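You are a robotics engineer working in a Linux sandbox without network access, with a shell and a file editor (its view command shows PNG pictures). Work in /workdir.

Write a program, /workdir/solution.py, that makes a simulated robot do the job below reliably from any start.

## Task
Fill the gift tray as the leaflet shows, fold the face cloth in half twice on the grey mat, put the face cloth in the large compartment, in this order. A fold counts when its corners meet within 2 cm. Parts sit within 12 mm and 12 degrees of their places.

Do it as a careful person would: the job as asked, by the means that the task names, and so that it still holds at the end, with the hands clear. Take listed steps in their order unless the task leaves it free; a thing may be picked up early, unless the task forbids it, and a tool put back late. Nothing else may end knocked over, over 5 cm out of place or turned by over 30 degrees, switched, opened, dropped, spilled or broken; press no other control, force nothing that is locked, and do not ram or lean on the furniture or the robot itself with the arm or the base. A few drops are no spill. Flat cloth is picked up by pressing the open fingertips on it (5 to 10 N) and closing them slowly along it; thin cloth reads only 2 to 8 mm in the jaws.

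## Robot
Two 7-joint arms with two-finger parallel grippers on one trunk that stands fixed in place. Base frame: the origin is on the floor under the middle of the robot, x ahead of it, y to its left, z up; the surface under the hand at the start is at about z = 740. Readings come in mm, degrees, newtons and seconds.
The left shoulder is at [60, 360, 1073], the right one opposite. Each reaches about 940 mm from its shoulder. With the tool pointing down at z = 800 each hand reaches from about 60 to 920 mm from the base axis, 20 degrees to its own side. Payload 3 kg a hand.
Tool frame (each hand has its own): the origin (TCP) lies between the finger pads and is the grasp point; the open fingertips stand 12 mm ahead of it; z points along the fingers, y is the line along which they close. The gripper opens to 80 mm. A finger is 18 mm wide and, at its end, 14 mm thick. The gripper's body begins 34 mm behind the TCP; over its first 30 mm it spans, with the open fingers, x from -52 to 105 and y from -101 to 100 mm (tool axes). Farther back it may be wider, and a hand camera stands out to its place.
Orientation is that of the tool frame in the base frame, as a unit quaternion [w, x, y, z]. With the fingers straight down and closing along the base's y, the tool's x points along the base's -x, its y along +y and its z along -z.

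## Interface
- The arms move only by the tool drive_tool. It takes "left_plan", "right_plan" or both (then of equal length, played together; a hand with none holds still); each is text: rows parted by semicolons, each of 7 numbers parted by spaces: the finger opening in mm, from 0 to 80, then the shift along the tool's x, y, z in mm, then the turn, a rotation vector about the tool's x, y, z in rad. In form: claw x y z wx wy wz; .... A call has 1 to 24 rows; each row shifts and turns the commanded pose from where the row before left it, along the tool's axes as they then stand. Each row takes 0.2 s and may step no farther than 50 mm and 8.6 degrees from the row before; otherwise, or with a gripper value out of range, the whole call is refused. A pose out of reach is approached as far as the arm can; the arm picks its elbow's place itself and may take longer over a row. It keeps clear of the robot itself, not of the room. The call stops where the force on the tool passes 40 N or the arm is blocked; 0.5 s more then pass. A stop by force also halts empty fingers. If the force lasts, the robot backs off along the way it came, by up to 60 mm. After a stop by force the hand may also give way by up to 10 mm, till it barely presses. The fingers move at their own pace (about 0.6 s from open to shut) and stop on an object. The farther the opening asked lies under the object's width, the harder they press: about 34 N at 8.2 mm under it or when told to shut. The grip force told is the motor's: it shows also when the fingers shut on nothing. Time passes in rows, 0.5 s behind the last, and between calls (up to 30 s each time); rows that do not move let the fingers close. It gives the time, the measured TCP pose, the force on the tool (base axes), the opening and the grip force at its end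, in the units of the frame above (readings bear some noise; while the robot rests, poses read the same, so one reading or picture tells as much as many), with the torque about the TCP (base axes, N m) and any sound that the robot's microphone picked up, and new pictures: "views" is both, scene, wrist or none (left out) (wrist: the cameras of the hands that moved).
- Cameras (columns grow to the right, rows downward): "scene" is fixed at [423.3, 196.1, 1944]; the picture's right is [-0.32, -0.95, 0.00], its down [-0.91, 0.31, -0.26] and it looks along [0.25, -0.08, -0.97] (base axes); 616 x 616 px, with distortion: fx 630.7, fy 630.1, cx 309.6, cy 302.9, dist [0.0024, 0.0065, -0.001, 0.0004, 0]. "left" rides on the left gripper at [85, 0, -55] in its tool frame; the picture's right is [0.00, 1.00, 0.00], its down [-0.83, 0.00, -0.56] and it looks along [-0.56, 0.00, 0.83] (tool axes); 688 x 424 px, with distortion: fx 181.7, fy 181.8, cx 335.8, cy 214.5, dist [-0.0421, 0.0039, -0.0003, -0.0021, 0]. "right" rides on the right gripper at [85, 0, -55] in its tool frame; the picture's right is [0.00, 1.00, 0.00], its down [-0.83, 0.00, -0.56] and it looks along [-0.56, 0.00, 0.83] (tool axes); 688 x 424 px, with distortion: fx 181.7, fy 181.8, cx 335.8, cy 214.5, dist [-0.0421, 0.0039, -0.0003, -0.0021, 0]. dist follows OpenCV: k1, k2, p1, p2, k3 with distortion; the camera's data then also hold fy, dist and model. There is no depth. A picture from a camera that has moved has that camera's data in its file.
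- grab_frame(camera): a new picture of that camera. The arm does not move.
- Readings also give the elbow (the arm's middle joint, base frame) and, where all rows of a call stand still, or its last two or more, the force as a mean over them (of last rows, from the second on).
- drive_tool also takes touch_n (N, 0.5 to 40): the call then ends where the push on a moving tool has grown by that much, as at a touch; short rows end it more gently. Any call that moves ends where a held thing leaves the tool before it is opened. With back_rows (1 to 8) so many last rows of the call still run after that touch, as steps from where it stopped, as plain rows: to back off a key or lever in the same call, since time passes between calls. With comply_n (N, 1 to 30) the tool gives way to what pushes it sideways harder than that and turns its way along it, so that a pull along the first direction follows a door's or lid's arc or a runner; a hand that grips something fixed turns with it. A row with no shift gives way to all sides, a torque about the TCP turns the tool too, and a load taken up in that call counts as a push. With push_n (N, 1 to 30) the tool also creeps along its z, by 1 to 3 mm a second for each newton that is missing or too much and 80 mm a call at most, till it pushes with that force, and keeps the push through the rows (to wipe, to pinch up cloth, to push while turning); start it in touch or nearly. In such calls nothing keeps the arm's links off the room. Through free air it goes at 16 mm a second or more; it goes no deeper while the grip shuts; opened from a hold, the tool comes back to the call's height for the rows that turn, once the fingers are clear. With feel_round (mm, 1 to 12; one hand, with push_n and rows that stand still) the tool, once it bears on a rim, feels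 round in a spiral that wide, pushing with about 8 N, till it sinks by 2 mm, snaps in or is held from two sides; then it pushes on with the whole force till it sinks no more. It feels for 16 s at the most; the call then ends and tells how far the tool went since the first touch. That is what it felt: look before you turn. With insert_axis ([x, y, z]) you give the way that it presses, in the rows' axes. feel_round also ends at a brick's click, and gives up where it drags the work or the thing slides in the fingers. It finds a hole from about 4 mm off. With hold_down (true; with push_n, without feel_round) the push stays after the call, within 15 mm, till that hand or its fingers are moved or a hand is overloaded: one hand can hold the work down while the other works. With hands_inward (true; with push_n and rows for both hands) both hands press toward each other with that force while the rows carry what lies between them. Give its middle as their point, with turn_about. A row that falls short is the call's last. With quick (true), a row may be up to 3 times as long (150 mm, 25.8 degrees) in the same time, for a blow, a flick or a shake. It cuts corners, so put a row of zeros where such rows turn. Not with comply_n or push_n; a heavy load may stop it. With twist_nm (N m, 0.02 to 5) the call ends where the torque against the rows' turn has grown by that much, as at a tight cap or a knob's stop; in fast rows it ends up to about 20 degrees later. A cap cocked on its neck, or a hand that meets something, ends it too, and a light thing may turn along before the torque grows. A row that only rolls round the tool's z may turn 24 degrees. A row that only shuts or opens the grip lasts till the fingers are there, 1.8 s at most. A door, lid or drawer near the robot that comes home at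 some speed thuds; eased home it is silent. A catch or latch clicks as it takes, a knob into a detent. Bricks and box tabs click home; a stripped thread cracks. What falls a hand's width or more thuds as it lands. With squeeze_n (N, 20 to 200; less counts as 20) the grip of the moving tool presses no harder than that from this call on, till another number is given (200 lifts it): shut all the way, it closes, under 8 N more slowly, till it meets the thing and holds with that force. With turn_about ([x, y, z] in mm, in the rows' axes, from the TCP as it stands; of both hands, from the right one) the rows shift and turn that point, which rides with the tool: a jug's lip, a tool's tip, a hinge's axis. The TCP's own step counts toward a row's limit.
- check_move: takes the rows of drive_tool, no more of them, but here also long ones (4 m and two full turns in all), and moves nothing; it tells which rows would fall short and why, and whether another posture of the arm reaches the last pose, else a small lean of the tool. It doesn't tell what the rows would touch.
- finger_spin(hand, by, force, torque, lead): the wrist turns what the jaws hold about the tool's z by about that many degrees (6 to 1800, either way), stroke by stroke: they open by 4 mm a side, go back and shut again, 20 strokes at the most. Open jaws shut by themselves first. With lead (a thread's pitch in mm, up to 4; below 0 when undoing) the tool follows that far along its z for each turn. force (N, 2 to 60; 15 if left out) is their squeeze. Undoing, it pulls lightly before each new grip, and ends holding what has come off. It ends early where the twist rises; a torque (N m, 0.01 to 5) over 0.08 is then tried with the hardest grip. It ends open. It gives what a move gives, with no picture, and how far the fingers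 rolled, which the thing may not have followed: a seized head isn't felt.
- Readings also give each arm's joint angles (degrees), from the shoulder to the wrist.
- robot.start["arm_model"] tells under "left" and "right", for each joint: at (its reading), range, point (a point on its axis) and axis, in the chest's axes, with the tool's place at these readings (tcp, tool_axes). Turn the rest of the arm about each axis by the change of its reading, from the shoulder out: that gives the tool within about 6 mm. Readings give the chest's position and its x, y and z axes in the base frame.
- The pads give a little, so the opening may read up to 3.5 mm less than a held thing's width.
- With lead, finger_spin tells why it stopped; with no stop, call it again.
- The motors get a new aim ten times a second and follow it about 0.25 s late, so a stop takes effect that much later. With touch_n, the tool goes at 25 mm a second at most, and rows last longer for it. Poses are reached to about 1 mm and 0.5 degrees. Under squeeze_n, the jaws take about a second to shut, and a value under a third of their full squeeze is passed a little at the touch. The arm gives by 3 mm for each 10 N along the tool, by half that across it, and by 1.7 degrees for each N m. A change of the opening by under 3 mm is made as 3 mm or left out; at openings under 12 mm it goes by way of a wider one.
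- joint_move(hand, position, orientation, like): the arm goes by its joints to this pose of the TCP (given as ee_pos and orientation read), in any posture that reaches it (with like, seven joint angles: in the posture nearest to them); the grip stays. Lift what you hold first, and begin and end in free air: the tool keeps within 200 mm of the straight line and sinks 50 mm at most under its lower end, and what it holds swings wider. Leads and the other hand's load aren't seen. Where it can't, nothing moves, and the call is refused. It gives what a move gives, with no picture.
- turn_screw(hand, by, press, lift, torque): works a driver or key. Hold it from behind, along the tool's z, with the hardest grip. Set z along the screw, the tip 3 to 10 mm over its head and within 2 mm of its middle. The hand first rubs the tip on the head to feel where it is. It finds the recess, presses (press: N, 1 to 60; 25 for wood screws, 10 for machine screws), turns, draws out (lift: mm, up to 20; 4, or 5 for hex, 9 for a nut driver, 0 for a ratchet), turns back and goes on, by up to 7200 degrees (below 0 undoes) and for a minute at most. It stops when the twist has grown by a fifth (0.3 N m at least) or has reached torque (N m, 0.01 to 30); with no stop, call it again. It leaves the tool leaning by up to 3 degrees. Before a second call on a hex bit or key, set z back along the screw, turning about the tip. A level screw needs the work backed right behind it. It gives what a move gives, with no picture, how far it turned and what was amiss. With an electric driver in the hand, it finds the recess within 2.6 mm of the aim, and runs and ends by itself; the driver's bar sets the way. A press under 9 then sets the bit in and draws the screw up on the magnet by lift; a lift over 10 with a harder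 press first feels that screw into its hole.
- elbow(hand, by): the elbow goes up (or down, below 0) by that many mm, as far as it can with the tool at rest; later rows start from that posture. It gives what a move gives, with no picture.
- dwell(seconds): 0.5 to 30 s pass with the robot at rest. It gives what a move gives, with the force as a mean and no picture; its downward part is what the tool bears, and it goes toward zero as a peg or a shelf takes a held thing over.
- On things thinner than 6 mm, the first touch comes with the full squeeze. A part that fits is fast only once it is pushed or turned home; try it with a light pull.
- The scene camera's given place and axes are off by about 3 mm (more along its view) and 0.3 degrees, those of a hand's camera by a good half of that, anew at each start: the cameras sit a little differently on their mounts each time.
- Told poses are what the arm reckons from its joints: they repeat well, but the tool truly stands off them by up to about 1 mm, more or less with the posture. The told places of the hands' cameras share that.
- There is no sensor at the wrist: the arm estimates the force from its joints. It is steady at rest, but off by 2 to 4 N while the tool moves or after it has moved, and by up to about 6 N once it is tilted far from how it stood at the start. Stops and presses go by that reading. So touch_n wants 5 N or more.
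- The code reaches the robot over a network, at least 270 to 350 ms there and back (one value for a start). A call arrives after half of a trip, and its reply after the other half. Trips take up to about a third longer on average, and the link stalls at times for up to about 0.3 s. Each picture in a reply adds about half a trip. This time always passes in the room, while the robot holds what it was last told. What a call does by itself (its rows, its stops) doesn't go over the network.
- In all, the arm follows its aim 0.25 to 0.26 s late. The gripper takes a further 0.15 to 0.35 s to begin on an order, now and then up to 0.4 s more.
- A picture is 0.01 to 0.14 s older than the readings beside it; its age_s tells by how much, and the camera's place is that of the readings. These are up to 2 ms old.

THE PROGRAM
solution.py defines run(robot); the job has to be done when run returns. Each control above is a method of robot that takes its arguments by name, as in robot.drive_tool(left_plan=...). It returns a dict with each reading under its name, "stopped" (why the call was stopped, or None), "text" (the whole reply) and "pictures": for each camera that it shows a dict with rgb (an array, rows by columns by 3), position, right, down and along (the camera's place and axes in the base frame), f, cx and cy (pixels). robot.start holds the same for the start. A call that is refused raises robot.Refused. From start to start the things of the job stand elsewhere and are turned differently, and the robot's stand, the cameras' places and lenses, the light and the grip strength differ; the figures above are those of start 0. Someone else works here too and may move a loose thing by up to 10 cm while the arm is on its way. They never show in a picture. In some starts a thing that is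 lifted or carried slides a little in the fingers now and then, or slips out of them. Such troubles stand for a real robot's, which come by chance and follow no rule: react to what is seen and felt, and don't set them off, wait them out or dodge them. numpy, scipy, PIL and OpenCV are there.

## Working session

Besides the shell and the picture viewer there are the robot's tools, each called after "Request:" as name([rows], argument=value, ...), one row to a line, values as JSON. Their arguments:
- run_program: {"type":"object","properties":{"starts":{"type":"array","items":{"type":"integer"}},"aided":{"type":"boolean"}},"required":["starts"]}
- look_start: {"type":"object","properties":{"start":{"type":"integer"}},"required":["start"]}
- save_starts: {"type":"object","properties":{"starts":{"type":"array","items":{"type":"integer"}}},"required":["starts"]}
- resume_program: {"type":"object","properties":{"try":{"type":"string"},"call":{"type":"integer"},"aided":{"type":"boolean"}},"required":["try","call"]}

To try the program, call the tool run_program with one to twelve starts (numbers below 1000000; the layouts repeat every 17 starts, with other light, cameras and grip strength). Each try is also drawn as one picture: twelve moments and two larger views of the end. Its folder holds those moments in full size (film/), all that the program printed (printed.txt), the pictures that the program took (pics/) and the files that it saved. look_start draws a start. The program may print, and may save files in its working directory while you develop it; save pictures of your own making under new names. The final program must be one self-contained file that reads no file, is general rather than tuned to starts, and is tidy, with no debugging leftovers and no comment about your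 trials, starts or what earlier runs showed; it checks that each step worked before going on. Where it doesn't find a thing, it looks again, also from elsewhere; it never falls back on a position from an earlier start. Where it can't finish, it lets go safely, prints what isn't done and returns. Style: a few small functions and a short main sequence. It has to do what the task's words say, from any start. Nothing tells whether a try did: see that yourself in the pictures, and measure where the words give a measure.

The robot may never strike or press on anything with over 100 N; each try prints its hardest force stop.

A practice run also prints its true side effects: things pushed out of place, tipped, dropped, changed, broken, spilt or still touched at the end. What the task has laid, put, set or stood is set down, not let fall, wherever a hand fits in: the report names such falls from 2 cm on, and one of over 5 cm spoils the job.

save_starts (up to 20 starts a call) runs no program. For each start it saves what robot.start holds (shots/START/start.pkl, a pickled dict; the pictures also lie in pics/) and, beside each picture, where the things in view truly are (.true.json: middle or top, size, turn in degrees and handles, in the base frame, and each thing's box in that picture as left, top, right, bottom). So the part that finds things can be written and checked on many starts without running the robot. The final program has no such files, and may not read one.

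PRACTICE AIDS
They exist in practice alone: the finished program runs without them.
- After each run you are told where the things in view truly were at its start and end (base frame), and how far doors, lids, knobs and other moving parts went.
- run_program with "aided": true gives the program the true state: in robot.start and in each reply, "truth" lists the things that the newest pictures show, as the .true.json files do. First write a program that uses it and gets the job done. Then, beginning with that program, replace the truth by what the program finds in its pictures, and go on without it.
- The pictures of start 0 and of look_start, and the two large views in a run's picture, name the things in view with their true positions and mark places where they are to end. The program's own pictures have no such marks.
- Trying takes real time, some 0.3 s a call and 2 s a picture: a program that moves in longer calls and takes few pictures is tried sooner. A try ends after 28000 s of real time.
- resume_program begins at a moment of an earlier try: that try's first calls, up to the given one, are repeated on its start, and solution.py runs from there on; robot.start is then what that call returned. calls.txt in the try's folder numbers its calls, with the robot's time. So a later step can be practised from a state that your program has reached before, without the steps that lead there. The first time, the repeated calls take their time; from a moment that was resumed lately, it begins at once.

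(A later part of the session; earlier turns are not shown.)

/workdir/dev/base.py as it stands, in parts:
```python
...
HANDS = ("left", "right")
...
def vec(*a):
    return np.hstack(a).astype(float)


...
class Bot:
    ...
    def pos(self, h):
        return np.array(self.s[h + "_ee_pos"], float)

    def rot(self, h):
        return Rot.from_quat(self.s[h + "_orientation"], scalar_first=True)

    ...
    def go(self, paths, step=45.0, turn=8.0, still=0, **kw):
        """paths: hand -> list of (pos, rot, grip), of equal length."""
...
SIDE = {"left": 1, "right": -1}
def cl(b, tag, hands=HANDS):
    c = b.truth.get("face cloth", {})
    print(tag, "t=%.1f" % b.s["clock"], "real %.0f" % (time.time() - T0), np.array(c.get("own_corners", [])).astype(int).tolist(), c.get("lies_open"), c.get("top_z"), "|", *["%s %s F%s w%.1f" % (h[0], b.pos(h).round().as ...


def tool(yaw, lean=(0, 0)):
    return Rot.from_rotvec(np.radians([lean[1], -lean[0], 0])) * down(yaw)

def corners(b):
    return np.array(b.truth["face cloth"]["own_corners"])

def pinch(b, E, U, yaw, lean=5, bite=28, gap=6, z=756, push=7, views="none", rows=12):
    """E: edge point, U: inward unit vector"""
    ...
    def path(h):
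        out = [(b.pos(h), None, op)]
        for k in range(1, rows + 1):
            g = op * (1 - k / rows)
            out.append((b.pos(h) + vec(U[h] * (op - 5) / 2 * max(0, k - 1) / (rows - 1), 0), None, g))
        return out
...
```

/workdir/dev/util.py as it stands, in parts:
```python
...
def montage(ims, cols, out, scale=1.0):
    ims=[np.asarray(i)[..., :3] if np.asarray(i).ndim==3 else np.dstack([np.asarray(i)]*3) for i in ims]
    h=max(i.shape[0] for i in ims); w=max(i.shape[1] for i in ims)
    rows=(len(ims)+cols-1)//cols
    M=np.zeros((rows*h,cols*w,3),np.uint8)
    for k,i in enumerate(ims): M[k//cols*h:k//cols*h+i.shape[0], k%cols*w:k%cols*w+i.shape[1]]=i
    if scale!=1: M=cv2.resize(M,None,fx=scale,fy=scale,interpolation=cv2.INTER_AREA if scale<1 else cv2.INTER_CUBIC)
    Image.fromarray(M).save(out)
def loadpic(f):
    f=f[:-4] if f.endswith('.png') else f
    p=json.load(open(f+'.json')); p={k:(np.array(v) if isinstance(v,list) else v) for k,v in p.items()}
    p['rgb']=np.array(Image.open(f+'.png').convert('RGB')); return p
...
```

View /tmp/a.png

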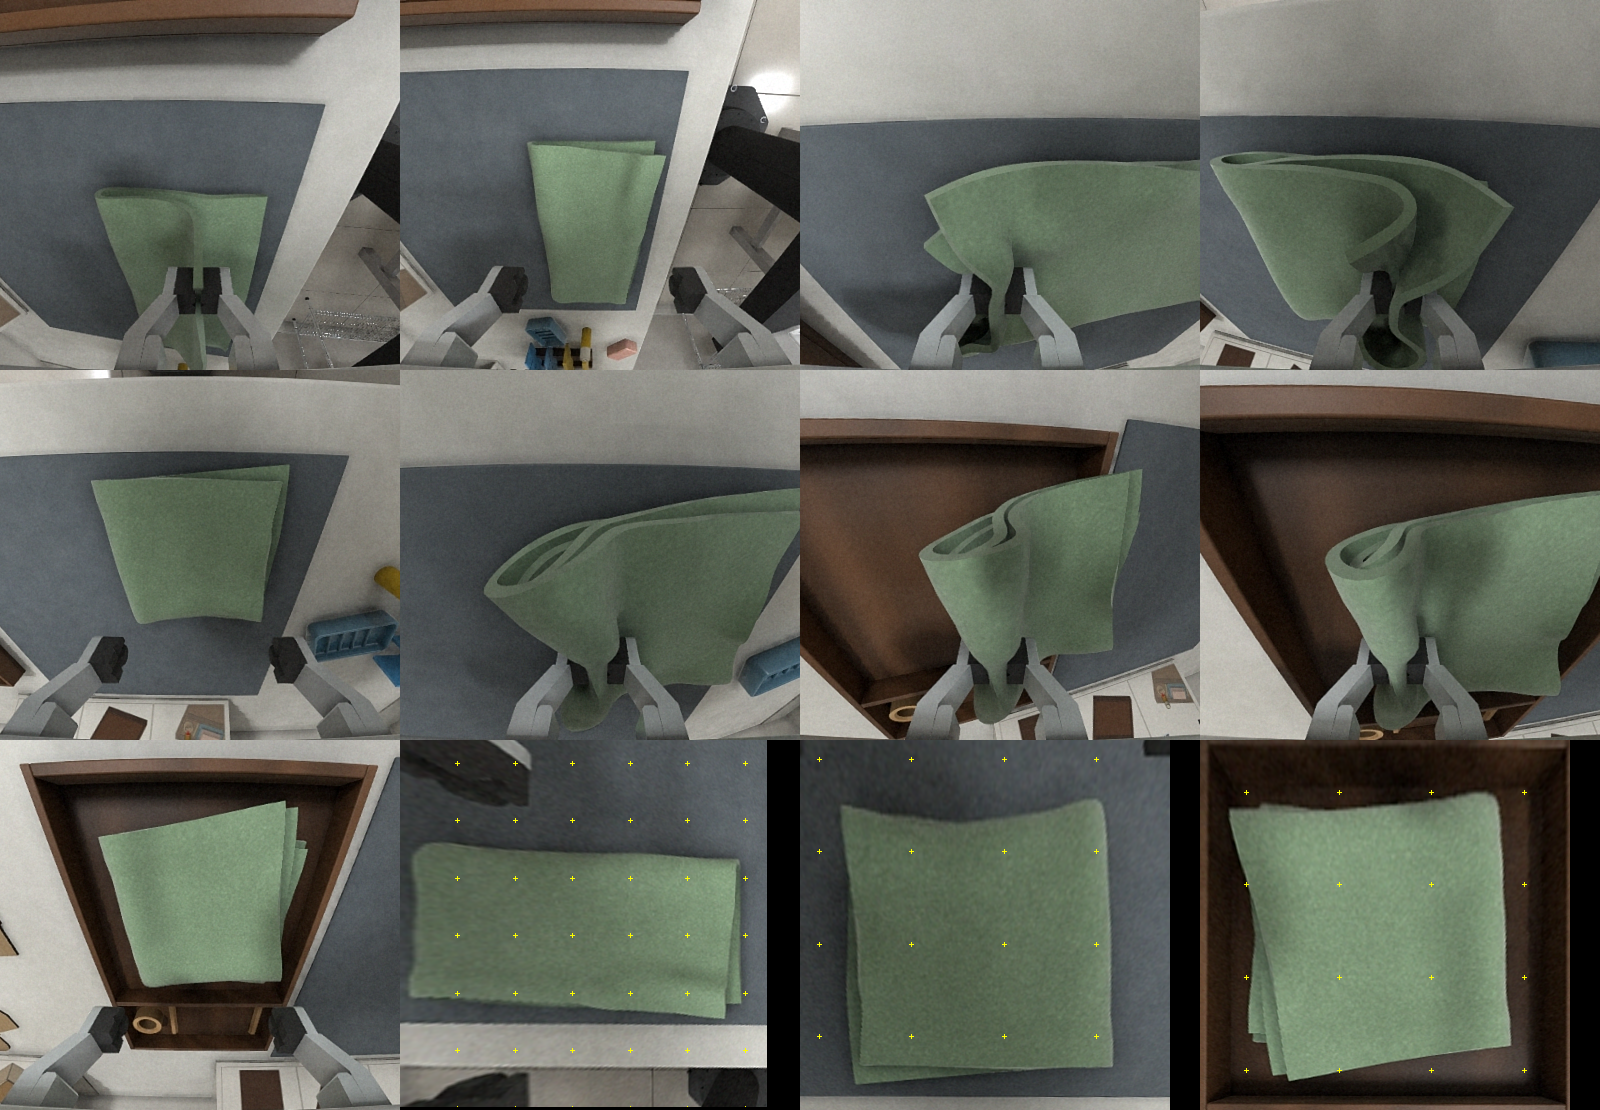

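```bash
cd /workdir; cat >> dev/base.py <<'EOF'

def low_arc(b, h, Q, z1, H, R):
    P = b.pos(h); R0 = b.rot(h)
    w = (R0.inv() * R).as_rotvec()
    return [(vec(P[:2] + (Q - P[:2]) * f, P[2] + (z1 - P[2]) * min(1, 2 * f) + H * u), R0 * Rot.from_rotvec(w * min(1, f * 1.3))) for f, u in
            ((.02, .25), (.1, .55), (.22, .85), (.36, 1), (.5, .95), (.62, .65), (.74, .35), (.84, .12), (.92, .02), (.97, 0), (1, 0))]

EOF
cat > dev/e8.py <<'EOF'
def run(robot):
    b = Bot(robot)
    b.grip = {h: 80 for h in HANDS}
    mat = vec(655, -10, 742); comp = vec(578, -325)
    Y = {"left": -90, "right": 90}
    C = corners(b)
    src = {"left": C[0], "right": C[1]}
    pinch(b, {h: src[h][:2] + vec(0, -SIDE[h] * 15) for h in HANDS}, {h: vec(-1, 0) for h in HANDS}, Y, rows=10)
    C = corners(b)
    dst = {"left": C[3], "right": C[2]}
    Q = {h: dst[h][:2] + vec(28, -5 - SIDE[h] * 16) for h in HANDS}
    b.go({h: low_arc(b, h, Q[h], 769, 60, tool(Y[h], (10, 0))) for h in HANDS})
    cl(b, "end")
    b.go({h: [(None, None, 50), (vec(Q[h], 810),), (vec(mat[0] - 110, mat[1] + SIDE[h] * 90, 880), tool(Y[h]), 80)] for h in HANDS}, views="wrist")
    cl(b, "free")
    C = corners(b)
    b.go({"left": [(vec(560, 120, 850), tool(0))], "right": [(vec(560, -330, 900), tool(0))]})
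    h = "left"
    xm = (C[0][0] + C[3][0]) / 2 + 45
    pinch(b, {h: vec(xm, max(C[0][1], C[3][1]))}, {h: vec(0, -1)}, {h: 0}, lean=9, bite=38, z=758, views="wrist")
    C = corners(b)
    xm = (C[1][0] + C[2][0]) / 2 + 45
    b.go({h: low_arc(b, h, vec(xm, C[2][1] + 38), 779, 55, tool(0, (0, 10)))}, views="wrist")
    cl(b, "folded", [h])
    b.go({h: [(None, None, 64), (b.pos(h) + vec(0, 0, 40),), (vec(560, -70, 850), tool(0), 80)]}, views="wrist")
    cl(b, "free", [h])
    b.go({"left": [(vec(560, 300, 950), tool(0))], "right": [(vec(560, -160, 850), tool(0))]})
    C = corners(b)
    h = "right"
    pinch(b, {h: vec(C[:, 0].mean() + 45, C[:, 1].min())}, {h: vec(0, 1)}, {h: 0}, lean=14, bite=48, gap=8, z=762, views="wrist")
    p = b.pos(h)
    x = comp[0] - 22
    b.go({h: [(p + vec(0, -20, 30), tool(0, (0, 15))), (vec(x, comp[1] + 130, 815),), (vec(x, comp[1] + 20, 815),)]}, step=25, views="wrist")
    cl(b, "over", [h])
    b.go({h: [(vec(x, comp[1] - 25, 790),), (vec(x, comp[1] - 30, 776), tool(0, (0, 5)))]}, step=20, views="wrist")
    cl(b, "in", [h])
    b.go({h: [(None, None, 60), (b.pos(h) + vec(0, 0, 50),), (vec(comp[0] + 20, comp[1], 850), tool(0), 80)]}, views="wrist")
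    cl(b, "free", [h])
EOF
cat dev/base.py dev/e8.py > solution.py
```

```text
(no output)
```

Request:
resume_program(try="006_start12", call=14, aided=true)

```text
start 12: the program ran to its end; ended at 105 s after 15 calls; force stops 0; side effects: none; picture: runs/010_start12/film.png
truly, at the start (base frame, mm): soap dish middle [659.0, 259.0, 752.0], turned 106.0 degrees; gift soap middle [486.0, 356.0, 752.0], turned -130.0 degrees; lip balm stick middle [572.0, 267.0, 770.0], turned -71.0 degrees; face cloth middle [694.0, -43.0, 762.0], its own corners [[699.0, 24.0, 748.0], [638.0, -45.0, 745.0], [725.0, -183.0, 745.0], [754.0, 28.0, 746.0]], 35% lying open; grey mat top [655.0, -10.0, 742.0], turned -90.0 degrees; large compartment top [578.0, -325.0, 746.0], turned -90.0 degrees; side wall middle [577.0, 432.0, 768.0], turned -90.0 degrees; side wall middle [622.0, 432.0, 768.0], turned -90.0 degrees; gift tray middle [625.0, -325.0, 754.0], turned -90.0 degrees; long divider middle [667.0, 432.0, 768.0], turned -90.0 degrees; long divider middle [712.0, 432.0, 768.0], turned -90.0 degrees; board holder middle [645.0, 432.0, 749.0], turned -90.0 degrees
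truly, at the end (base frame, mm): soap dish middle [659.0, 259.0, 752.0], turned 106.0 degrees; lip balm stick middle [572.0, 267.0, 770.0], turned -71.0 degrees; face cloth middle [571.0, -315.0, 760.0], its own corners [[517.0, -382.0, 762.0], [527.0, -396.0, 749.0], [504.0, -377.0, 749.0], [507.0, -375.0, 767.0]], 27% lying open; grey mat top [655.0, -10.0, 742.0], turned -90.0 degrees; large compartment top [578.0, -325.0, 746.0], turned -90.0 degrees; gift tray middle [625.0, -325.0, 754.0], turned -90.0 degrees; side wall middle [577.0, 432.0, 768.0], turned -90.0 degrees; side wall middle [622.0, 432.0, 768.0], turned -90.0 degrees; long divider middle [667.0, 432.0, 768.0], turned -90.0 degrees; brown mailer left inner wall middle [580.0, -554.0, 741.0], turned to -0.0 degrees (shut 90.0, open 0.0); board holder middle [645.0, 432.0, 749.0], turned -90.0 degrees; long divider middle [712.0, 432.0, 768.0], turned -90.0 degrees; brown mailer left wall top middle [580.0, -585.0, 741.0], turned to -0.0 degrees (shut 90.0, open 0.0); brown mailer left outer wall middle [580.0, -617.0, 741.0], turned to -0.0 degrees (shut 90.0, open 0.0); brown mailer left back ear middle [659.0, -628.0, 741.0], turned to 0.0 degrees (shut 90.0, open 0.0); brown mailer left front ear middle [500.0, -628.0, 741.0], turned to -0.0 degrees (shut 90.0, open 0.0)
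truly, parts that move: brown mailer left inner wall turns from 90 (shut) to 0 (open) degrees: -0 at the start, -0 to -0 on the way, -0 at the end; brown mailer left wall top turns from 90 (shut) to 0 (open) degrees: -0 at the start, -0 to -0 on the way, -0 at the end; brown mailer left outer wall turns from 90 (shut) to 0 (open) degrees: -0 at the start, -0 to -0 on the way, -0 at the end; brown mailer left back ear turns from 90 (shut) to 0 (open) degrees: 0 at the start, 0 to 0 on the way, 0 at the end; brown mailer left lid wing turns from 90 (shut) to 0 (open) degrees: 0 at the start, 0 to 0 on the way, 0 at the end; brown mailer left front ear turns from 90 (shut) to 0 (open) degrees: -0 at the start, -0 to -0 on the way, -0 at the end
near t=59.3 real 75 [[757, 123, 750], [756, -143, 752], [490, -144, 745], [491, 124, 751]] 0.99 752.0 | l [747 108 757] F[0 0 2] w33.8 r [ 744 -126  756] F[1 2 3] w33.6
closed t=62.7 real 89 [[734, 119, 762], [732, -140, 768], [491, -144, 745], [495, 125, 751]] 0.95 768.0 | l [734 106 759] F[ 4 -2  7] w3.1 r [ 732 -127  762] F[ 1 -1  8] w2.9
end t=66.5 real 105 [[519, 119, 768], [517, -147, 772], [485, -141, 745], [489, 123, 752]] 0.52 772.0 | l [520 106 765] F[ 1 -2  0] w3.0 r [ 518 -134  767] F[-2  1  3] w2.9
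free t=69.9 real 118 [[497, 121, 752], [497, -145, 751], [484, -141, 745], [487, 122, 750]] 0.52 763.0 | l [545  80 880] F[ 0 -3  1] w80.0 r [ 544 -100  880] F[ 1 -1  0] w80.0
near t=75.3 real 125 [[497, 121, 752], [497, -145, 751], [484, -141, 745], [487, 122, 750]] 0.52 763.0 | l [537 107 760] F[-2  0  5] w43.9
closed t=79.2 real 143 [[502, 102, 767], [497, -142, 751], [484, -141, 745], [499, 114, 759]] 0.48 769.0 | l [537  88 763] F[-3  1  7] w7.6
folded t=82.6 real 160 [[501, -89, 783], [501, -152, 750], [484, -141, 745], [497, -77, 782]] 0.27 810.0 | l [ 536 -103  775] F[ 0 -1 -1] w7.2
free t=85.8 real 172 [[494, -136, 761], [501, -152, 750], [484, -141, 745], [485, -128, 767]] 0.27 785.0 | l [559 -70 849] F[ 0  0 -1] w79.6
near t=91.1 real 180 [[494, -135, 762], [501, -152, 750], [484, -141, 745], [486, -129, 768]] 0.27 785.0 | r [ 536 -133  764] F[-2 -1  9] w55.9
closed t=95.3 real 201 [[502, -110, 782], [513, -129, 764], [493, -129, 767], [497, -104, 790]] 0.23 790.0 | r [ 537 -110  766] F[ 0 -5  7] w8.8
over t=98.4 real 217 [[519, -296, 829], [528, -320, 809], [508, -310, 815], [514, -290, 836]] 0.22 836.0 | r [ 555 -302  814] F[ 0 -1  2] w8.6
in t=100.3 real 229 [[520, -352, 792], [531, -373, 773], [509, -368, 772], [515, -346, 798]] 0.23 798.0 | r [ 556 -355  777] F[0 1 4] w8.6
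free t=104.3 real 243 [[517, -382, 762], [527, -396, 749], [504, -377, 749], [507, -375, 767]] 0.27 793.0 | r [ 599 -323  848] F[-1  0  2] w79.8
```

```bash
cd /workdir; tail -16 runs/010_start12/calls.txt | cut -d' ' -f1,2 | tr '\n' ';'; python3 -c "
import sys; sys.path.insert(0,'dev')
from util import *
fs=sorted(glob.glob('runs/010_start12/pics/0[1-9]*t.png')); print([f[-13:] for f in fs])
ims=[loadpic(f)['rgb'][:370,136:536] for f in fs[-8:]]
montage(ims,4,'/tmp/a.png',.8)
"
```

```text
14 56.0;15 59.3;16 62.7;17 66.5;18 69.9;19 73.4;20 75.3;21 79.2;22 82.6;23 85.8;24 89.3;25 91.1;26 95.3;27 98.4;28 100.3;29 104.3;['/024_left.png', '024_right.png', '/030_left.png', '030_right.png', '/034_left.png', '/036_left.png', '/037_left.png', '042_right.png', '043_right.png', '045_right.png', '046_right.png']
```

View /tmp/a.png

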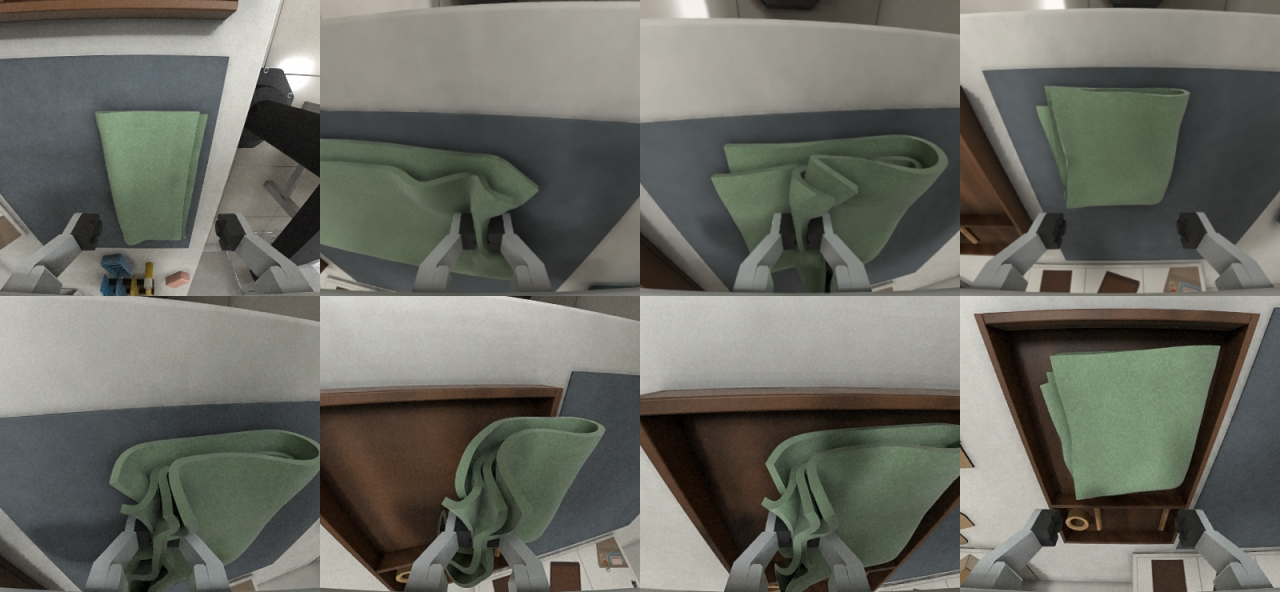

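```bash
cd /workdir; cat >> dev/base.py <<'EOF'

def sarc(P, R0, Q, z1, H, R, p=2.0, n=16):
    w = (R0.inv() * R).as_rotvec()
    out = []
    for a in np.linspace(0, np.pi, n + 1)[1:]:
        c, s = np.cos(a), np.sin(a)
        q = p if c < 0 else 1.6
        k = (abs(c) ** q + abs(s) ** q) ** (-1 / q)
        out.append((vec(P[:2] + (Q - P[:2]) * (1 - c * k) / 2, P[2] + (z1 - P[2]) * a / np.pi + H * s * k), R0 * Rot.from_rotvec(w * a / np.pi)))
    return out

def ol(b):
    print("      outline", np.array(b.truth["face cloth"]["corners"]).astype(int).tolist(), b.truth["face cloth"]["centre"])

EOF
cat > dev/e9.py <<'EOF'
def run(robot):
    b = Bot(robot)
    b.grip = {h: 80 for h in HANDS}
    mat = vec(655, -10, 742); comp = vec(578, -325)
    Y = {"left": -90, "right": 90}
    C = corners(b)
    src = {"left": C[0], "right": C[1]}
    pinch(b, {h: src[h][:2] + vec(0, -SIDE[h] * 15) for h in HANDS}, {h: vec(-1, 0) for h in HANDS}, Y, rows=10, bite=36, views="wrist")
    P0 = {h: b.pos(h) for h in HANDS}; R0 = {h: b.rot(h) for h in HANDS}
    tests = ((2.0, 95), (1.2, 95), (1.55, 95))
    for p, H in tests:
        C = corners(b)
        dst = {"left": C[3], "right": C[2]}
        Q = {h: dst[h][:2] + vec(36, -5 - SIDE[h] * 16) for h in HANDS}
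        A = {h: sarc(P0[h], R0[h], Q[h], 770, H, tool(Y[h], (10, 0)), p) for h in HANDS}
        b.go(A, views="wrist")
        cl(b, "end %s" % p); ol(b)
        if (p, H) != tests[-1]:
            b.go({h: sarc(b.pos(h), b.rot(h), P0[h][:2], 760, 90, R0[h], 1.6, 10) for h in HANDS})
            cl(b, "back")
    b.go({h: [(None, None, 56), (vec(Q[h], 810),), (vec(mat[0] - 110, mat[1] + SIDE[h] * 90, 880), tool(Y[h]), 80)] for h in HANDS}, views="wrist")
    cl(b, "free"); ol(b)
EOF
cat dev/base.py dev/e9.py > solution.py
```

```text
(no output)
```

Request:
resume_program(try="006_start12", call=14, aided=true)

```text
start 12: the program ran to its end; ended at 85 s after 8 calls; force stops 0; side effects: none; picture: runs/011_start12/film.png
truly, at the start (base frame, mm): soap dish middle [659.0, 259.0, 752.0], turned 106.0 degrees; gift soap middle [486.0, 356.0, 752.0], turned -130.0 degrees; lip balm stick middle [572.0, 267.0, 770.0], turned -71.0 degrees; face cloth middle [694.0, -43.0, 762.0], its own corners [[699.0, 24.0, 748.0], [638.0, -45.0, 745.0], [725.0, -183.0, 745.0], [754.0, 28.0, 746.0]], 35% lying open; grey mat top [655.0, -10.0, 742.0], turned -90.0 degrees; large compartment top [578.0, -325.0, 746.0], turned -90.0 degrees; side wall middle [577.0, 432.0, 768.0], turned -90.0 degrees; side wall middle [622.0, 432.0, 768.0], turned -90.0 degrees; gift tray middle [625.0, -325.0, 754.0], turned -90.0 degrees; long divider middle [667.0, 432.0, 768.0], turned -90.0 degrees; long divider middle [712.0, 432.0, 768.0], turned -90.0 degrees; board holder middle [645.0, 432.0, 749.0], turned -90.0 degrees
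truly, at the end (base frame, mm): soap dish middle [659.0, 259.0, 752.0], turned 106.0 degrees; gift soap middle [486.0, 356.0, 752.0], turned -130.0 degrees; lip balm stick middle [572.0, 267.0, 770.0], turned -71.0 degrees; face cloth middle [556.0, -10.0, 748.0], its own corners [[499.0, 119.0, 761.0], [501.0, -146.0, 750.0], [491.0, -144.0, 745.0], [491.0, 124.0, 752.0]], 52% lying open; grey mat top [655.0, -10.0, 742.0], turned -90.0 degrees; large compartment top [578.0, -325.0, 746.0], turned -90.0 degrees; gift tray middle [625.0, -325.0, 754.0], turned -90.0 degrees; side wall middle [577.0, 432.0, 768.0], turned -90.0 degrees; side wall middle [622.0, 432.0, 768.0], turned -90.0 degrees; long divider middle [667.0, 432.0, 768.0], turned -90.0 degrees; board holder middle [645.0, 432.0, 749.0], turned -90.0 degrees; gift tray leaflet middle [949.0, -85.0, 873.0], turned -90.0 degrees; long divider middle [712.0, 432.0, 768.0], turned -90.0 degrees
truly, parts that move: brown mailer left inner wall turns from 90 (shut) to 0 (open) degrees: -0 at the start, -0 to -0 on the way, -0 at the end
near t=58.6 real 77 [[757, 123, 750], [757, -142, 751], [490, -144, 745], [491, 124, 751]] 0.99 752.0 | l [743 108 757] F[-1  1  3] w41.8 r [ 742 -126  757] F[-2  0  3] w41.8
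closed t=62.0 real 97 [[727, 121, 759], [726, -141, 766], [490, -144, 745], [491, 124, 751]] 0.92 766.0 | l [727 106 758] F[ 5 -4  6] w3.6 r [ 725 -128  759] F[ 4 -6  7] w3.5
end 2.0 t=66.3 real 117 [[525, 121, 771], [522, -143, 774], [490, -144, 745], [492, 124, 752]] 0.5 779.0 | l [526 106 769] F[2 3 2] w3.7 r [ 523 -130  769] F[-2 -2  2] w3.4
      outline [[617, 123, 756], [492, 124, 752], [490, -144, 745], [623, -142, 748]] [554.0, -10.0, 750.0]
back t=69.6 real 134 [[725, 119, 760], [727, -142, 764], [491, -144, 745], [491, 124, 751]] 0.93 765.0 | l [725 104 759] F[-1 -1  1] w3.7 r [ 726 -129  760] F[ 2 -2  2] w3.4
end 1.2 t=73.8 real 155 [[527, 118, 771], [526, -146, 775], [491, -144, 745], [491, 124, 752]] 0.52 775.0 | l [527 104 770] F[ 0  0 -1] w3.6 r [ 527 -133  770] F[0 0 2] w3.4
      outline [[624, 123, 745], [491, 124, 752], [491, -144, 745], [623, -143, 757]] [561.0, -11.0, 750.0]
back t=77.1 real 170 [[727, 119, 762], [726, -142, 765], [491, -144, 745], [491, 124, 751]] 0.93 767.0 | l [727 104 760] F[ 2 -3  0] w3.6 r [ 726 -129  761] F[ 0 -1  3] w3.4
end 1.55 t=81.2 real 191 [[527, 119, 773], [526, -146, 774], [491, -144, 745], [491, 124, 752]] 0.52 776.0 | l [527 104 771] F[ 0 -1  1] w3.6 r [ 527 -133  770] F[1 0 3] w3.4
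      outline [[623, 123, 749], [491, 124, 752], [491, -144, 745], [623, -142, 745]] [558.0, -11.0, 750.0]
free t=84.9 real 205 [[499, 119, 761], [501, -146, 750], [491, -144, 745], [491, 124, 752]] 0.52 761.0 | l [545  80 879] F[ 2 -2 -3] w79.7 r [ 545 -100  880] F[0 1 1] w80.0
      outline [[623, 123, 749], [491, 124, 752], [491, -144, 745], [623, -142, 745]] [556.0, -10.0, 748.0]
```

```bash
cd /workdir; tail -9 runs/011_start12/calls.txt | cut -d' ' -f1,2 | tr '\n' ';'; python3 -c "
import sys; sys.path.insert(0,'dev')
from util import *
ims=[]
for c in 'lr':
  fs=sorted(glob.glob('runs/011_start12/pics/0[1-9]*_%s*t.png'%c))
  ims+=[loadpic(f)['rgb'][100:350,136:536] for f in fs[-5:]]
montage(ims,5,'/tmp/a.png',.9)
"
```

```text
14 56.0;15 58.6;16 62.0;17 66.3;18 69.6;19 73.8;20 77.1;21 81.2;22 84.9;
```

View /tmp/a.png

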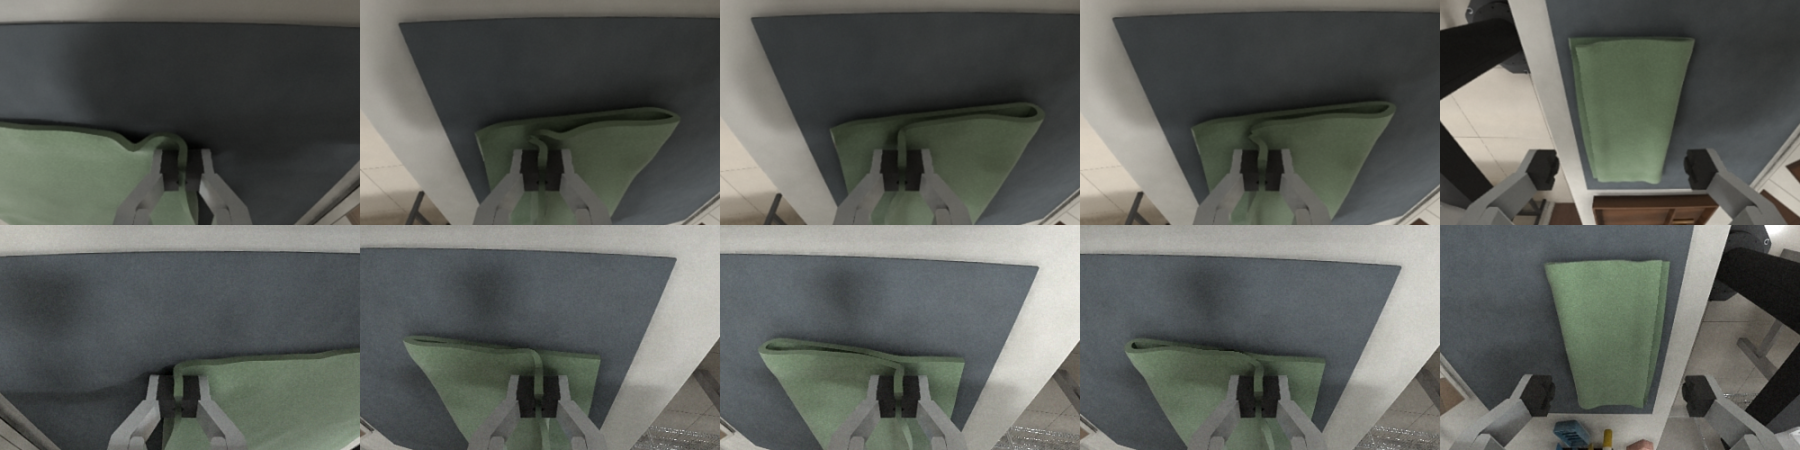

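```bash
cd /workdir; cat >> dev/base.py <<'EOF'

def rel(b):
    C = corners(b)
    print("      rel", (C[[1, 0, 3]] - C[2]).astype(int).tolist())

EOF
cat > dev/e10.py <<'EOF'
def hop(b, h, E, U, yaw, lean, bite, dist):
    pinch(b, {h: E}, {h: U}, {h: yaw}, lean=lean, bite=bite, gap=8, z=755 + (bite / 2 + 12) * np.sin(np.radians(lean)), views="wrist")
    p = b.pos(h)[:2]
    b.go({h: [(vec(p - U * 5, 800), tool(yaw, U * 15)), (vec(p, 850),), (vec(p - U * (dist - 60), 840),), (vec(p - U * (dist - 10), 795),), (vec(p - U * dist, 780), tool(yaw, U * 15))]}, step=25, views="wrist")
    cl(b, "in", [h])
    b.go({h: [(None, None, 60), (b.pos(h) + vec(0, 0, 70), None, 80)]}, views="wrist")
    cl(b, "free", [h]); rel(b); ol(b)

def run(robot):
    b = Bot(robot)
    b.grip = {h: 80 for h in HANDS}
    C = corners(b)
    b.go({"left": [(vec(560, 120, 850), tool(0))], "right": [(vec(560, -330, 900), tool(0))]})
    h = "left"
    xm = (C[0][0] + C[3][0]) / 2 + 50
    pinch(b, {h: vec(xm, max(C[0][1], C[3][1]))}, {h: vec(0, -1)}, {h: 0}, lean=9, bite=38, z=758, views="wrist")
    C = corners(b)
    xm = (C[1][0] + C[2][0]) / 2 + 50
    b.go({h: sarc(b.pos(h), b.rot(h), vec(xm, C[2][1] + 33), 782, 85, tool(0, (0, 10)), 1.25)}, views="wrist")
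    cl(b, "folded", [h])
    b.go({h: [(None, None, 64), (b.pos(h) + vec(0, 0, 40),), (vec(560, -70, 850), tool(0), 80)]}, views="wrist")
    cl(b, "free", [h]); rel(b); ol(b)
    b.go({"left": [(vec(560, 300, 950), tool(0))], "right": [(vec(600, -100, 850), tool(90))]})
    h = "right"
    C = corners(b)
    hop(b, h, vec(C[:, 0].mean() + 137, C[:, 1].mean() + 50), vec(-1, 0), 90, 12, 48, 30)
    C = corners(b)
    hop(b, h, vec(C[:, 0].min(), C[:, 1].mean() + 50), vec(1, 0), 90, 12, 48, 20)
    C = corners(b)
    hop(b, h, vec(C[:, 0].mean() + 55, C[:, 1].min()), vec(0, 1), 0, 10, 48, 20)
EOF
cat dev/base.py dev/e10.py > solution.py
```

```text
(no output)
```

Request:
resume_program(try="011_start12", call=22, aided=true)

```text
start 12: the program ran to its end; ended at 143 s after 18 calls; force stops 0; side effects: none; picture: runs/012_start12/film.png
truly, at the start (base frame, mm): soap dish middle [659.0, 259.0, 752.0], turned 106.0 degrees; gift soap middle [486.0, 356.0, 752.0], turned -130.0 degrees; lip balm stick middle [572.0, 267.0, 770.0], turned -71.0 degrees; face cloth middle [694.0, -43.0, 762.0], its own corners [[699.0, 24.0, 748.0], [638.0, -45.0, 745.0], [725.0, -183.0, 745.0], [754.0, 28.0, 746.0]], 35% lying open; grey mat top [655.0, -10.0, 742.0], turned -90.0 degrees; large compartment top [578.0, -325.0, 746.0], turned -90.0 degrees; side wall middle [577.0, 432.0, 768.0], turned -90.0 degrees; side wall middle [622.0, 432.0, 768.0], turned -90.0 degrees; gift tray middle [625.0, -325.0, 754.0], turned -90.0 degrees; long divider middle [667.0, 432.0, 768.0], turned -90.0 degrees; long divider middle [712.0, 432.0, 768.0], turned -90.0 degrees; board holder middle [645.0, 432.0, 749.0], turned -90.0 degrees
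truly, at the end (base frame, mm): soap dish middle [659.0, 259.0, 752.0], turned 106.0 degrees; gift soap middle [486.0, 356.0, 752.0], turned -130.0 degrees; lip balm stick middle [572.0, 267.0, 770.0], turned -71.0 degrees; face cloth middle [564.0, -93.0, 758.0], its own corners [[518.0, -164.0, 760.0], [515.0, -168.0, 748.0], [496.0, -146.0, 745.0], [499.0, -153.0, 771.0]], 27% lying open; grey mat top [655.0, -10.0, 742.0], turned -90.0 degrees; large compartment top [578.0, -325.0, 746.0], turned -90.0 degrees; side wall middle [577.0, 432.0, 768.0], turned -90.0 degrees; gift tray middle [625.0, -325.0, 754.0], turned -90.0 degrees; side wall middle [622.0, 432.0, 768.0], turned -90.0 degrees; long divider middle [667.0, 432.0, 768.0], turned -90.0 degrees; board holder middle [645.0, 432.0, 749.0], turned -90.0 degrees; long divider middle [712.0, 432.0, 768.0], turned -90.0 degrees; gift tray leaflet middle [949.0, -85.0, 873.0], turned -90.0 degrees; brown mailer left inner wall middle [580.0, -554.0, 741.0], turned to -0.0 degrees (shut 90.0, open 0.0)
truly, parts that move: brown mailer left inner wall turns from 90 (shut) to 0 (open) degrees: -0 at the start, -0 to -0 on the way, -0 at the end; brown mailer left wall top turns from 90 (shut) to 0 (open) degrees: -0 at the start, -0 to -0 on the way, -0 at the end; brown mailer left outer wall turns from 90 (shut) to 0 (open) degrees: -0 at the start, -0 to -0 on the way, -0 at the end; brown mailer left back ear turns from 90 (shut) to 0 (open) degrees: 0 at the start, 0 to 0 on the way, 0 at the end; brown mailer left lid wing turns from 90 (shut) to 0 (open) degrees: 0 at the start, 0 to 0 on the way, 0 at the end
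-112  779] F[ 2 -1  0] w7.9
free t=101.5 real 273 [[498, -147, 756], [501, -146, 751], [491, -144, 745], [489, -136, 765]] 0.26 787.0 | l [560 -71 850] F[ 0  0 -2] w80.0
      rel [[10, -2, 6], [7, -3, 11], [-2, 8, 20]]
      outline [[620, -14, 752], [485, -12, 753], [491, -144, 745], [623, -142, 745]] [556.0, -79.0, 755.0]
near t=108.2 real 286 [[498, -147, 756], [501, -146, 751], [491, -144, 745], [489, -136, 765]] 0.26 786.0 | r [611 -93 762] F[ 1 -2  4] w55.9
closed t=112.2 real 311 [[497, -147, 756], [499, -146, 750], [490, -144, 745], [491, -135, 765]] 0.23 792.0 | r [586 -92 765] F[5 0 5] w8.4
in t=115.4 real 332 [[542, -150, 756], [545, -149, 750], [524, -145, 745], [523, -136, 762]] 0.23 800.0 | r [615 -92 778] F[0 1 3] w8.3
free t=117.8 real 346 [[542, -150, 756], [545, -149, 750], [524, -145, 745], [522, -136, 762]] 0.25 785.0 | r [615 -92 848] F[1 1 2] w80.0
      rel [[21, -4, 5], [18, -5, 11], [-2, 9, 17]]
      outline [[649, -23, 750], [518, -12, 749], [524, -145, 745], [653, -135, 757]] [588.0, -79.0, 758.0]
near t=120.2 real 351 [[543, -150, 756], [545, -149, 751], [524, -145, 745], [523, -135, 763]] 0.26 784.0 | r [542 -95 763] F[-1 -1  2] w56.0
closed t=124.2 real 376 [[559, -142, 783], [552, -144, 767], [533, -122, 748], [562, -128, 804]] 0.22 804.0 | r [566 -94 768] F[-4  2  7] w9.8
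in t=127.4 real 398 [[542, -146, 787], [541, -147, 775], [526, -134, 752], [534, -129, 811]] 0.21 811.0 | r [546 -95 778] F[0 0 4] w9.6
free t=129.6 real 412 [[526, -156, 766], [526, -154, 761], [513, -149, 745], [500, -143, 766]] 0.26 778.0 | r [546 -95 848] F[0 0 2] w80.0
      rel [[13, -5, 16], [13, -7, 21], [-13, 6, 21]]
      outline [[622, -18, 762], [489, -31, 759], [500, -143, 766], [630, -144, 745]] [565.0, -83.0, 758.0]
near t=133.5 real 421 [[529, -156, 770], [527, -155, 762], [512, -150, 745], [507, -146, 772]] 0.25 777.0 | r [ 571 -135  762] F[-1 -1  3] w55.1
closed t=137.3 real 446 [[542, -145, 780], [539, -147, 762], [519, -149, 745], [517, -143, 779]] 0.24 787.0 | r [ 573 -112  769] F[ 1 -2  7] w7.7
in t=140.4 real 465 [[528, -158, 790], [531, -163, 780], [506, -149, 745], [506, -151, 788]] 0.24 794.0 | r [ 571 -131  778] F[ 0 -1  2] w7.6
free t=142.8 real 477 [[518, -164, 760], [515, -168, 748], [496, -146, 745], [499, -153, 771]] 0.27 782.0 | r [ 571 -131  848] F[-1  0  0] w80.0
      rel [[19, -22, 3], [22, -18, 15], [3, -7, 26]]
      outline [[626, -31, 763], [494, -29, 751], [515, -168, 748], [633, -149, 770]] [564.0, -93.0, 758.0]
```

```bash
cd /workdir; tail -19 runs/012_start12/calls.txt | cut -d' ' -f1,2 | tr '\n' ';'; python3 -c "
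import sys; sys.path.insert(0,'dev')
from util import *
fs=sorted(glob.glob('runs/012_start12/pics/0[1-9]*t.png'))
ims=[loadpic(f)['rgb'][30:370,136:536] for f in fs[-12:]]
montage(ims,6,'/tmp/a.png',.75)
"
```

```text
22 84.9;23 89.2;24 91.0;25 94.8;26 99.0;27 101.5;28 105.7;29 108.2;30 112.2;31 115.4;32 117.8;33 120.2;34 124.2;35 127.4;36 129.6;37 133.5;38 137.3;39 140.4;40 142.8;
```

View /tmp/a.png

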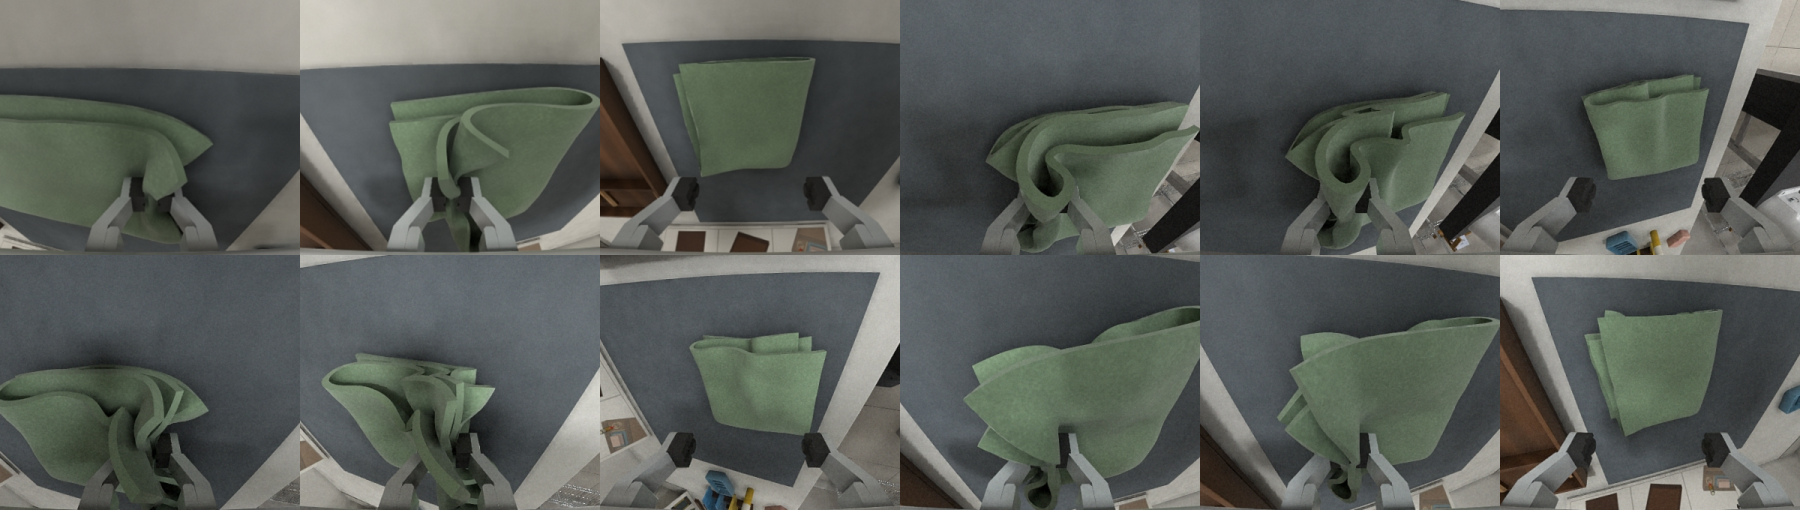

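```bash
cd /workdir; cat > dev/e11.py <<'EOF'
def run(robot):
    b = Bot(robot)
    b.grip = {h: 80 for h in HANDS}
    comp = vec(578, -325)
    h = "right"
    C = corners(b); rel(b)
    pinch(b, {h: vec(C[:, 0].mean() + 133, C[:, 1].mean() + 55)}, {h: vec(-1, 0)}, {h: 90}, lean=11, bite=42, gap=10, z=761, views="wrist")
    p = b.pos(h)
    x = comp[0] - 12
    b.go({h: [(p + vec(0, 0, 30),), (p + vec(-20, 0, 120), tool(90)), (vec(x, comp[1] + 160, 890), tool(0))]}, step=30, views="both")
    cl(b, "hang", [h]); rel(b)
    b.go({h: [(vec(x, comp[1] + 100, 872),), (vec(x, comp[1] + 50, 850), tool(0, (0, 10))), (vec(x, comp[1] + 10, 810),), (vec(x, comp[1] - 15, 785),), (vec(x, comp[1] - 40, 777), tool(0, (0, 11)))]}, step=20, views="wrist")
    cl(b, "in", [h]); rel(b)
    b.go({h: [(None, None, 50), (b.pos(h) + vec(0, 0, 50),), (vec(comp[0] + 20, comp[1], 850), tool(0), 80)]}, views="wrist")
    cl(b, "free", [h]); rel(b); ol(b)
EOF
cat dev/base.py dev/e11.py > solution.py
```

```text
(no output)
```

Request:
resume_program(try="012_start12", call=28, aided=true)

```text
start 12: the program ran to its end; ended at 124 s after 5 calls; force stops 0; side effects: none; picture: runs/013_start12/film.png
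truly, at the start (base frame, mm): soap dish middle [659.0, 259.0, 752.0], turned 106.0 degrees; gift soap middle [486.0, 356.0, 752.0], turned -130.0 degrees; lip balm stick middle [572.0, 267.0, 770.0], turned -71.0 degrees; face cloth middle [694.0, -43.0, 762.0], its own corners [[699.0, 24.0, 748.0], [638.0, -45.0, 745.0], [725.0, -183.0, 745.0], [754.0, 28.0, 746.0]], 35% lying open; grey mat top [655.0, -10.0, 742.0], turned -90.0 degrees; large compartment top [578.0, -325.0, 746.0], turned -90.0 degrees; side wall middle [577.0, 432.0, 768.0], turned -90.0 degrees; side wall middle [622.0, 432.0, 768.0], turned -90.0 degrees; gift tray middle [625.0, -325.0, 754.0], turned -90.0 degrees; long divider middle [667.0, 432.0, 768.0], turned -90.0 degrees; long divider middle [712.0, 432.0, 768.0], turned -90.0 degrees; board holder middle [645.0, 432.0, 749.0], turned -90.0 degrees
truly, at the end (base frame, mm): soap dish middle [659.0, 259.0, 752.0], turned 106.0 degrees; lip balm stick middle [572.0, 267.0, 770.0], turned -71.0 degrees; face cloth middle [572.0, -321.0, 760.0], its own corners [[497.0, -270.0, 759.0], [500.0, -271.0, 753.0], [515.0, -242.0, 750.0], [511.0, -267.0, 769.0]], 28% lying open; grey mat top [655.0, -10.0, 742.0], turned -90.0 degrees; large compartment top [578.0, -325.0, 746.0], turned -90.0 degrees; gift tray middle [625.0, -325.0, 754.0], turned -90.0 degrees; brown mailer left inner wall middle [580.0, -554.0, 741.0], turned to -0.0 degrees (shut 90.0, open 0.0); brown mailer left wall top middle [580.0, -585.0, 741.0], turned to -0.0 degrees (shut 90.0, open 0.0); brown mailer left outer wall middle [580.0, -617.0, 741.0], turned to -0.0 degrees (shut 90.0, open 0.0); brown mailer left back ear middle [659.0, -628.0, 741.0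], turned to 0.0 degrees (shut 90.0, open 0.0); brown mailer left front ear middle [500.0, -628.0, 741.0], turned to -0.0 degrees (shut 90.0, open 0.0); brown mailer left lid wing middle [739.0, -637.0, 741.0], turned to 0.0 degrees (shut 90.0, open 0.0); gift tray leaflet middle [949.0, -85.0, 873.0], turned -90.0 degrees; brown mailer middle [580.0, -735.0, 741.0], turned -90.0 degrees; brown mailer back wall middle [660.0, -735.0, 741.0], turned to -0.0 degrees (shut 90.0, open 0.0); brown mailer lid middle [739.0, -735.0, 741.0], turned to -0.0 degrees (shut 90.0, open 0.0)
truly, parts that move: brown mailer left inner wall turns from 90 (shut) to 0 (open) degrees: -0 at the start, -0 to -0 on the way, -0 at the end; brown mailer left wall top turns from 90 (shut) to 0 (open) degrees: -0 at the start, -0 to -0 on the way, -0 at the end; brown mailer left outer wall turns from 90 (shut) to 0 (open) degrees: -0 at the start, -0 to -0 on the way, -0 at the end; brown mailer left back ear turns from 90 (shut) to 0 (open) degrees: 0 at the start, 0 to 0 on the way, 0 at the end; brown mailer back wall turns from 90 (shut) to 0 (open) degrees: -0 at the start, -0 to -0 on the way, -0 at the end; brown mailer lid turns from 90 (shut) to 0 (open) degrees: -0 at the start, -0 to -0 on the way, -0 at the end; brown mailer left front ear turns from 90 (shut) to 0 (open) degrees: -0 at the start, -0 to -0 on the way, -0 at the end; brown mailer left lid wing turns from 90 (shut) to 0 (open) degrees: 0 at the start, 0 to 0 on the way, 0 at the end
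      rel [[10, -2, 6], [7, -3, 11], [-2, 8, 20]]
near t=107.5 real 95 [[499, -147, 756], [501, -146, 751], [491, -144, 745], [490, -136, 765]] 0.26 786.0 | r [612 -88 763] F[ 1 -3  4] w52.0
closed t=111.5 real 122 [[500, -148, 756], [501, -146, 751], [491, -144, 745], [495, -136, 765]] 0.24 791.0 | r [592 -87 768] F[ 3 -1  7] w8.2
hang t=116.7 real 159 [[498, -155, 778], [502, -168, 771], [520, -162, 745], [516, -145, 777]] 0.1 903.0 | r [ 563 -165  887] F[0 0 2] w7.8
      rel [[-18, -6, 26], [-22, 7, 33], [-4, 17, 32]]
in t=120.6 real 186 [[498, -269, 758], [500, -271, 752], [515, -242, 750], [513, -267, 769]] 0.26 796.0 | r [ 566 -365  778] F[0 1 2] w7.8
      rel [[-15, -29, 2], [-17, -27, 8], [-2, -25, 19]]
free t=123.8 real 203 [[497, -270, 759], [500, -271, 753], [515, -242, 750], [511, -267, 769]] 0.28 792.0 | r [ 598 -325  850] F[1 1 2] w79.6
      rel [[-15, -29, 3], [-18, -28, 9], [-4, -25, 19]]
      outline [[636, -251, 772], [515, -242, 750], [514, -388, 753], [631, -383, 766]] [572.0, -321.0, 760.0]
```

```bash
cd /workdir; python3 -c "
import sys; sys.path.insert(0,'dev')
from util import *
fs=sorted(glob.glob('runs/013_start12/pics/0[1-9]*t.png'))
ims=[loadpic(f)['rgb'][0:370,136:586] for f in fs[-4:]]
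montage(ims,4,'/tmp/a.png',.9)
"
```

```text
(no output)
```

View /tmp/a.png

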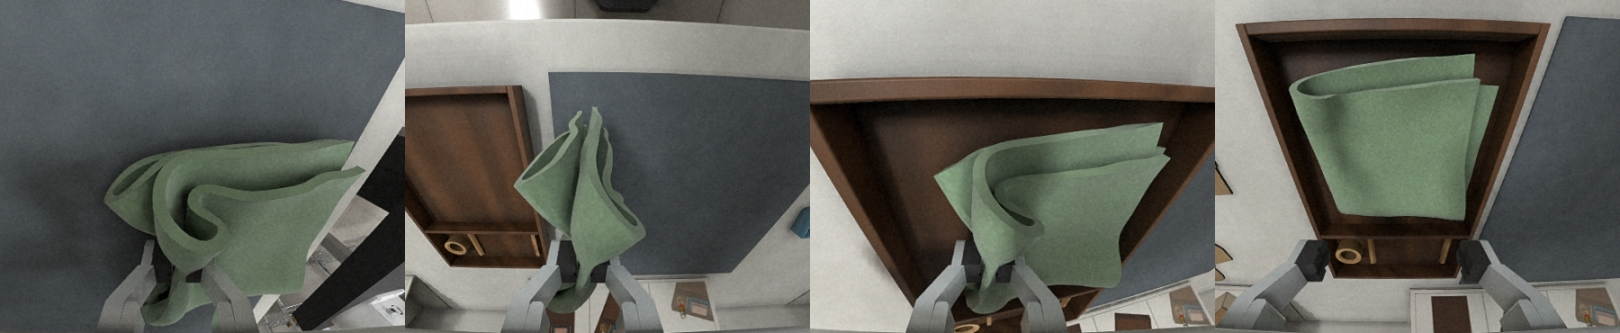

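```bash
cd /workdir; cat > dev/e12.py <<'EOF'
def run(robot):
    b = Bot(robot)
    b.grip = {h: 80 for h in HANDS}
    comp = vec(578, -325)
    h = "right"
    C = corners(b); rel(b)
    U = vec(1, 1) / 2 ** .5
    P = C[:, :2].mean(0) + 30 * U
    b.go({h: [(vec(P, 800), tool(45), 80), (vec(P, 765),), (vec(P, 758),), (vec(P, 755),)]}, views="wrist")
    cl(b, "near", [h])
    b.go({h: [(b.pos(h) + vec(U * .3 * k, 0), None, 80 - 5 * k) for k in range(17)]}, push_n=6, still=2, views="wrist")
    cl(b, "closed", [h]); rel(b)
    Q = comp - 67 + 30 * U
    b.go({h: [(vec(P, 790),), (vec(P, 850),), (vec(Q + 40 * U, 850),)]}, step=30, views="both")
    cl(b, "hang", [h]); rel(b); ol(b)
    b.go({h: [(vec(Q + 25 * U, 800),), (vec(Q + 5 * U, 775),), (vec(Q, 766),)]}, step=20, views="wrist")
    cl(b, "in", [h]); rel(b)
    b.go({h: [(None, None, 66), (b.pos(h) + vec(0, 0, 50),), (vec(comp[0] + 20, comp[1], 850), tool(0), 80)]}, views="wrist")
    cl(b, "free", [h]); rel(b); ol(b)
EOF
cat dev/base.py dev/e12.py > solution.py
```

```text
(no output)
```

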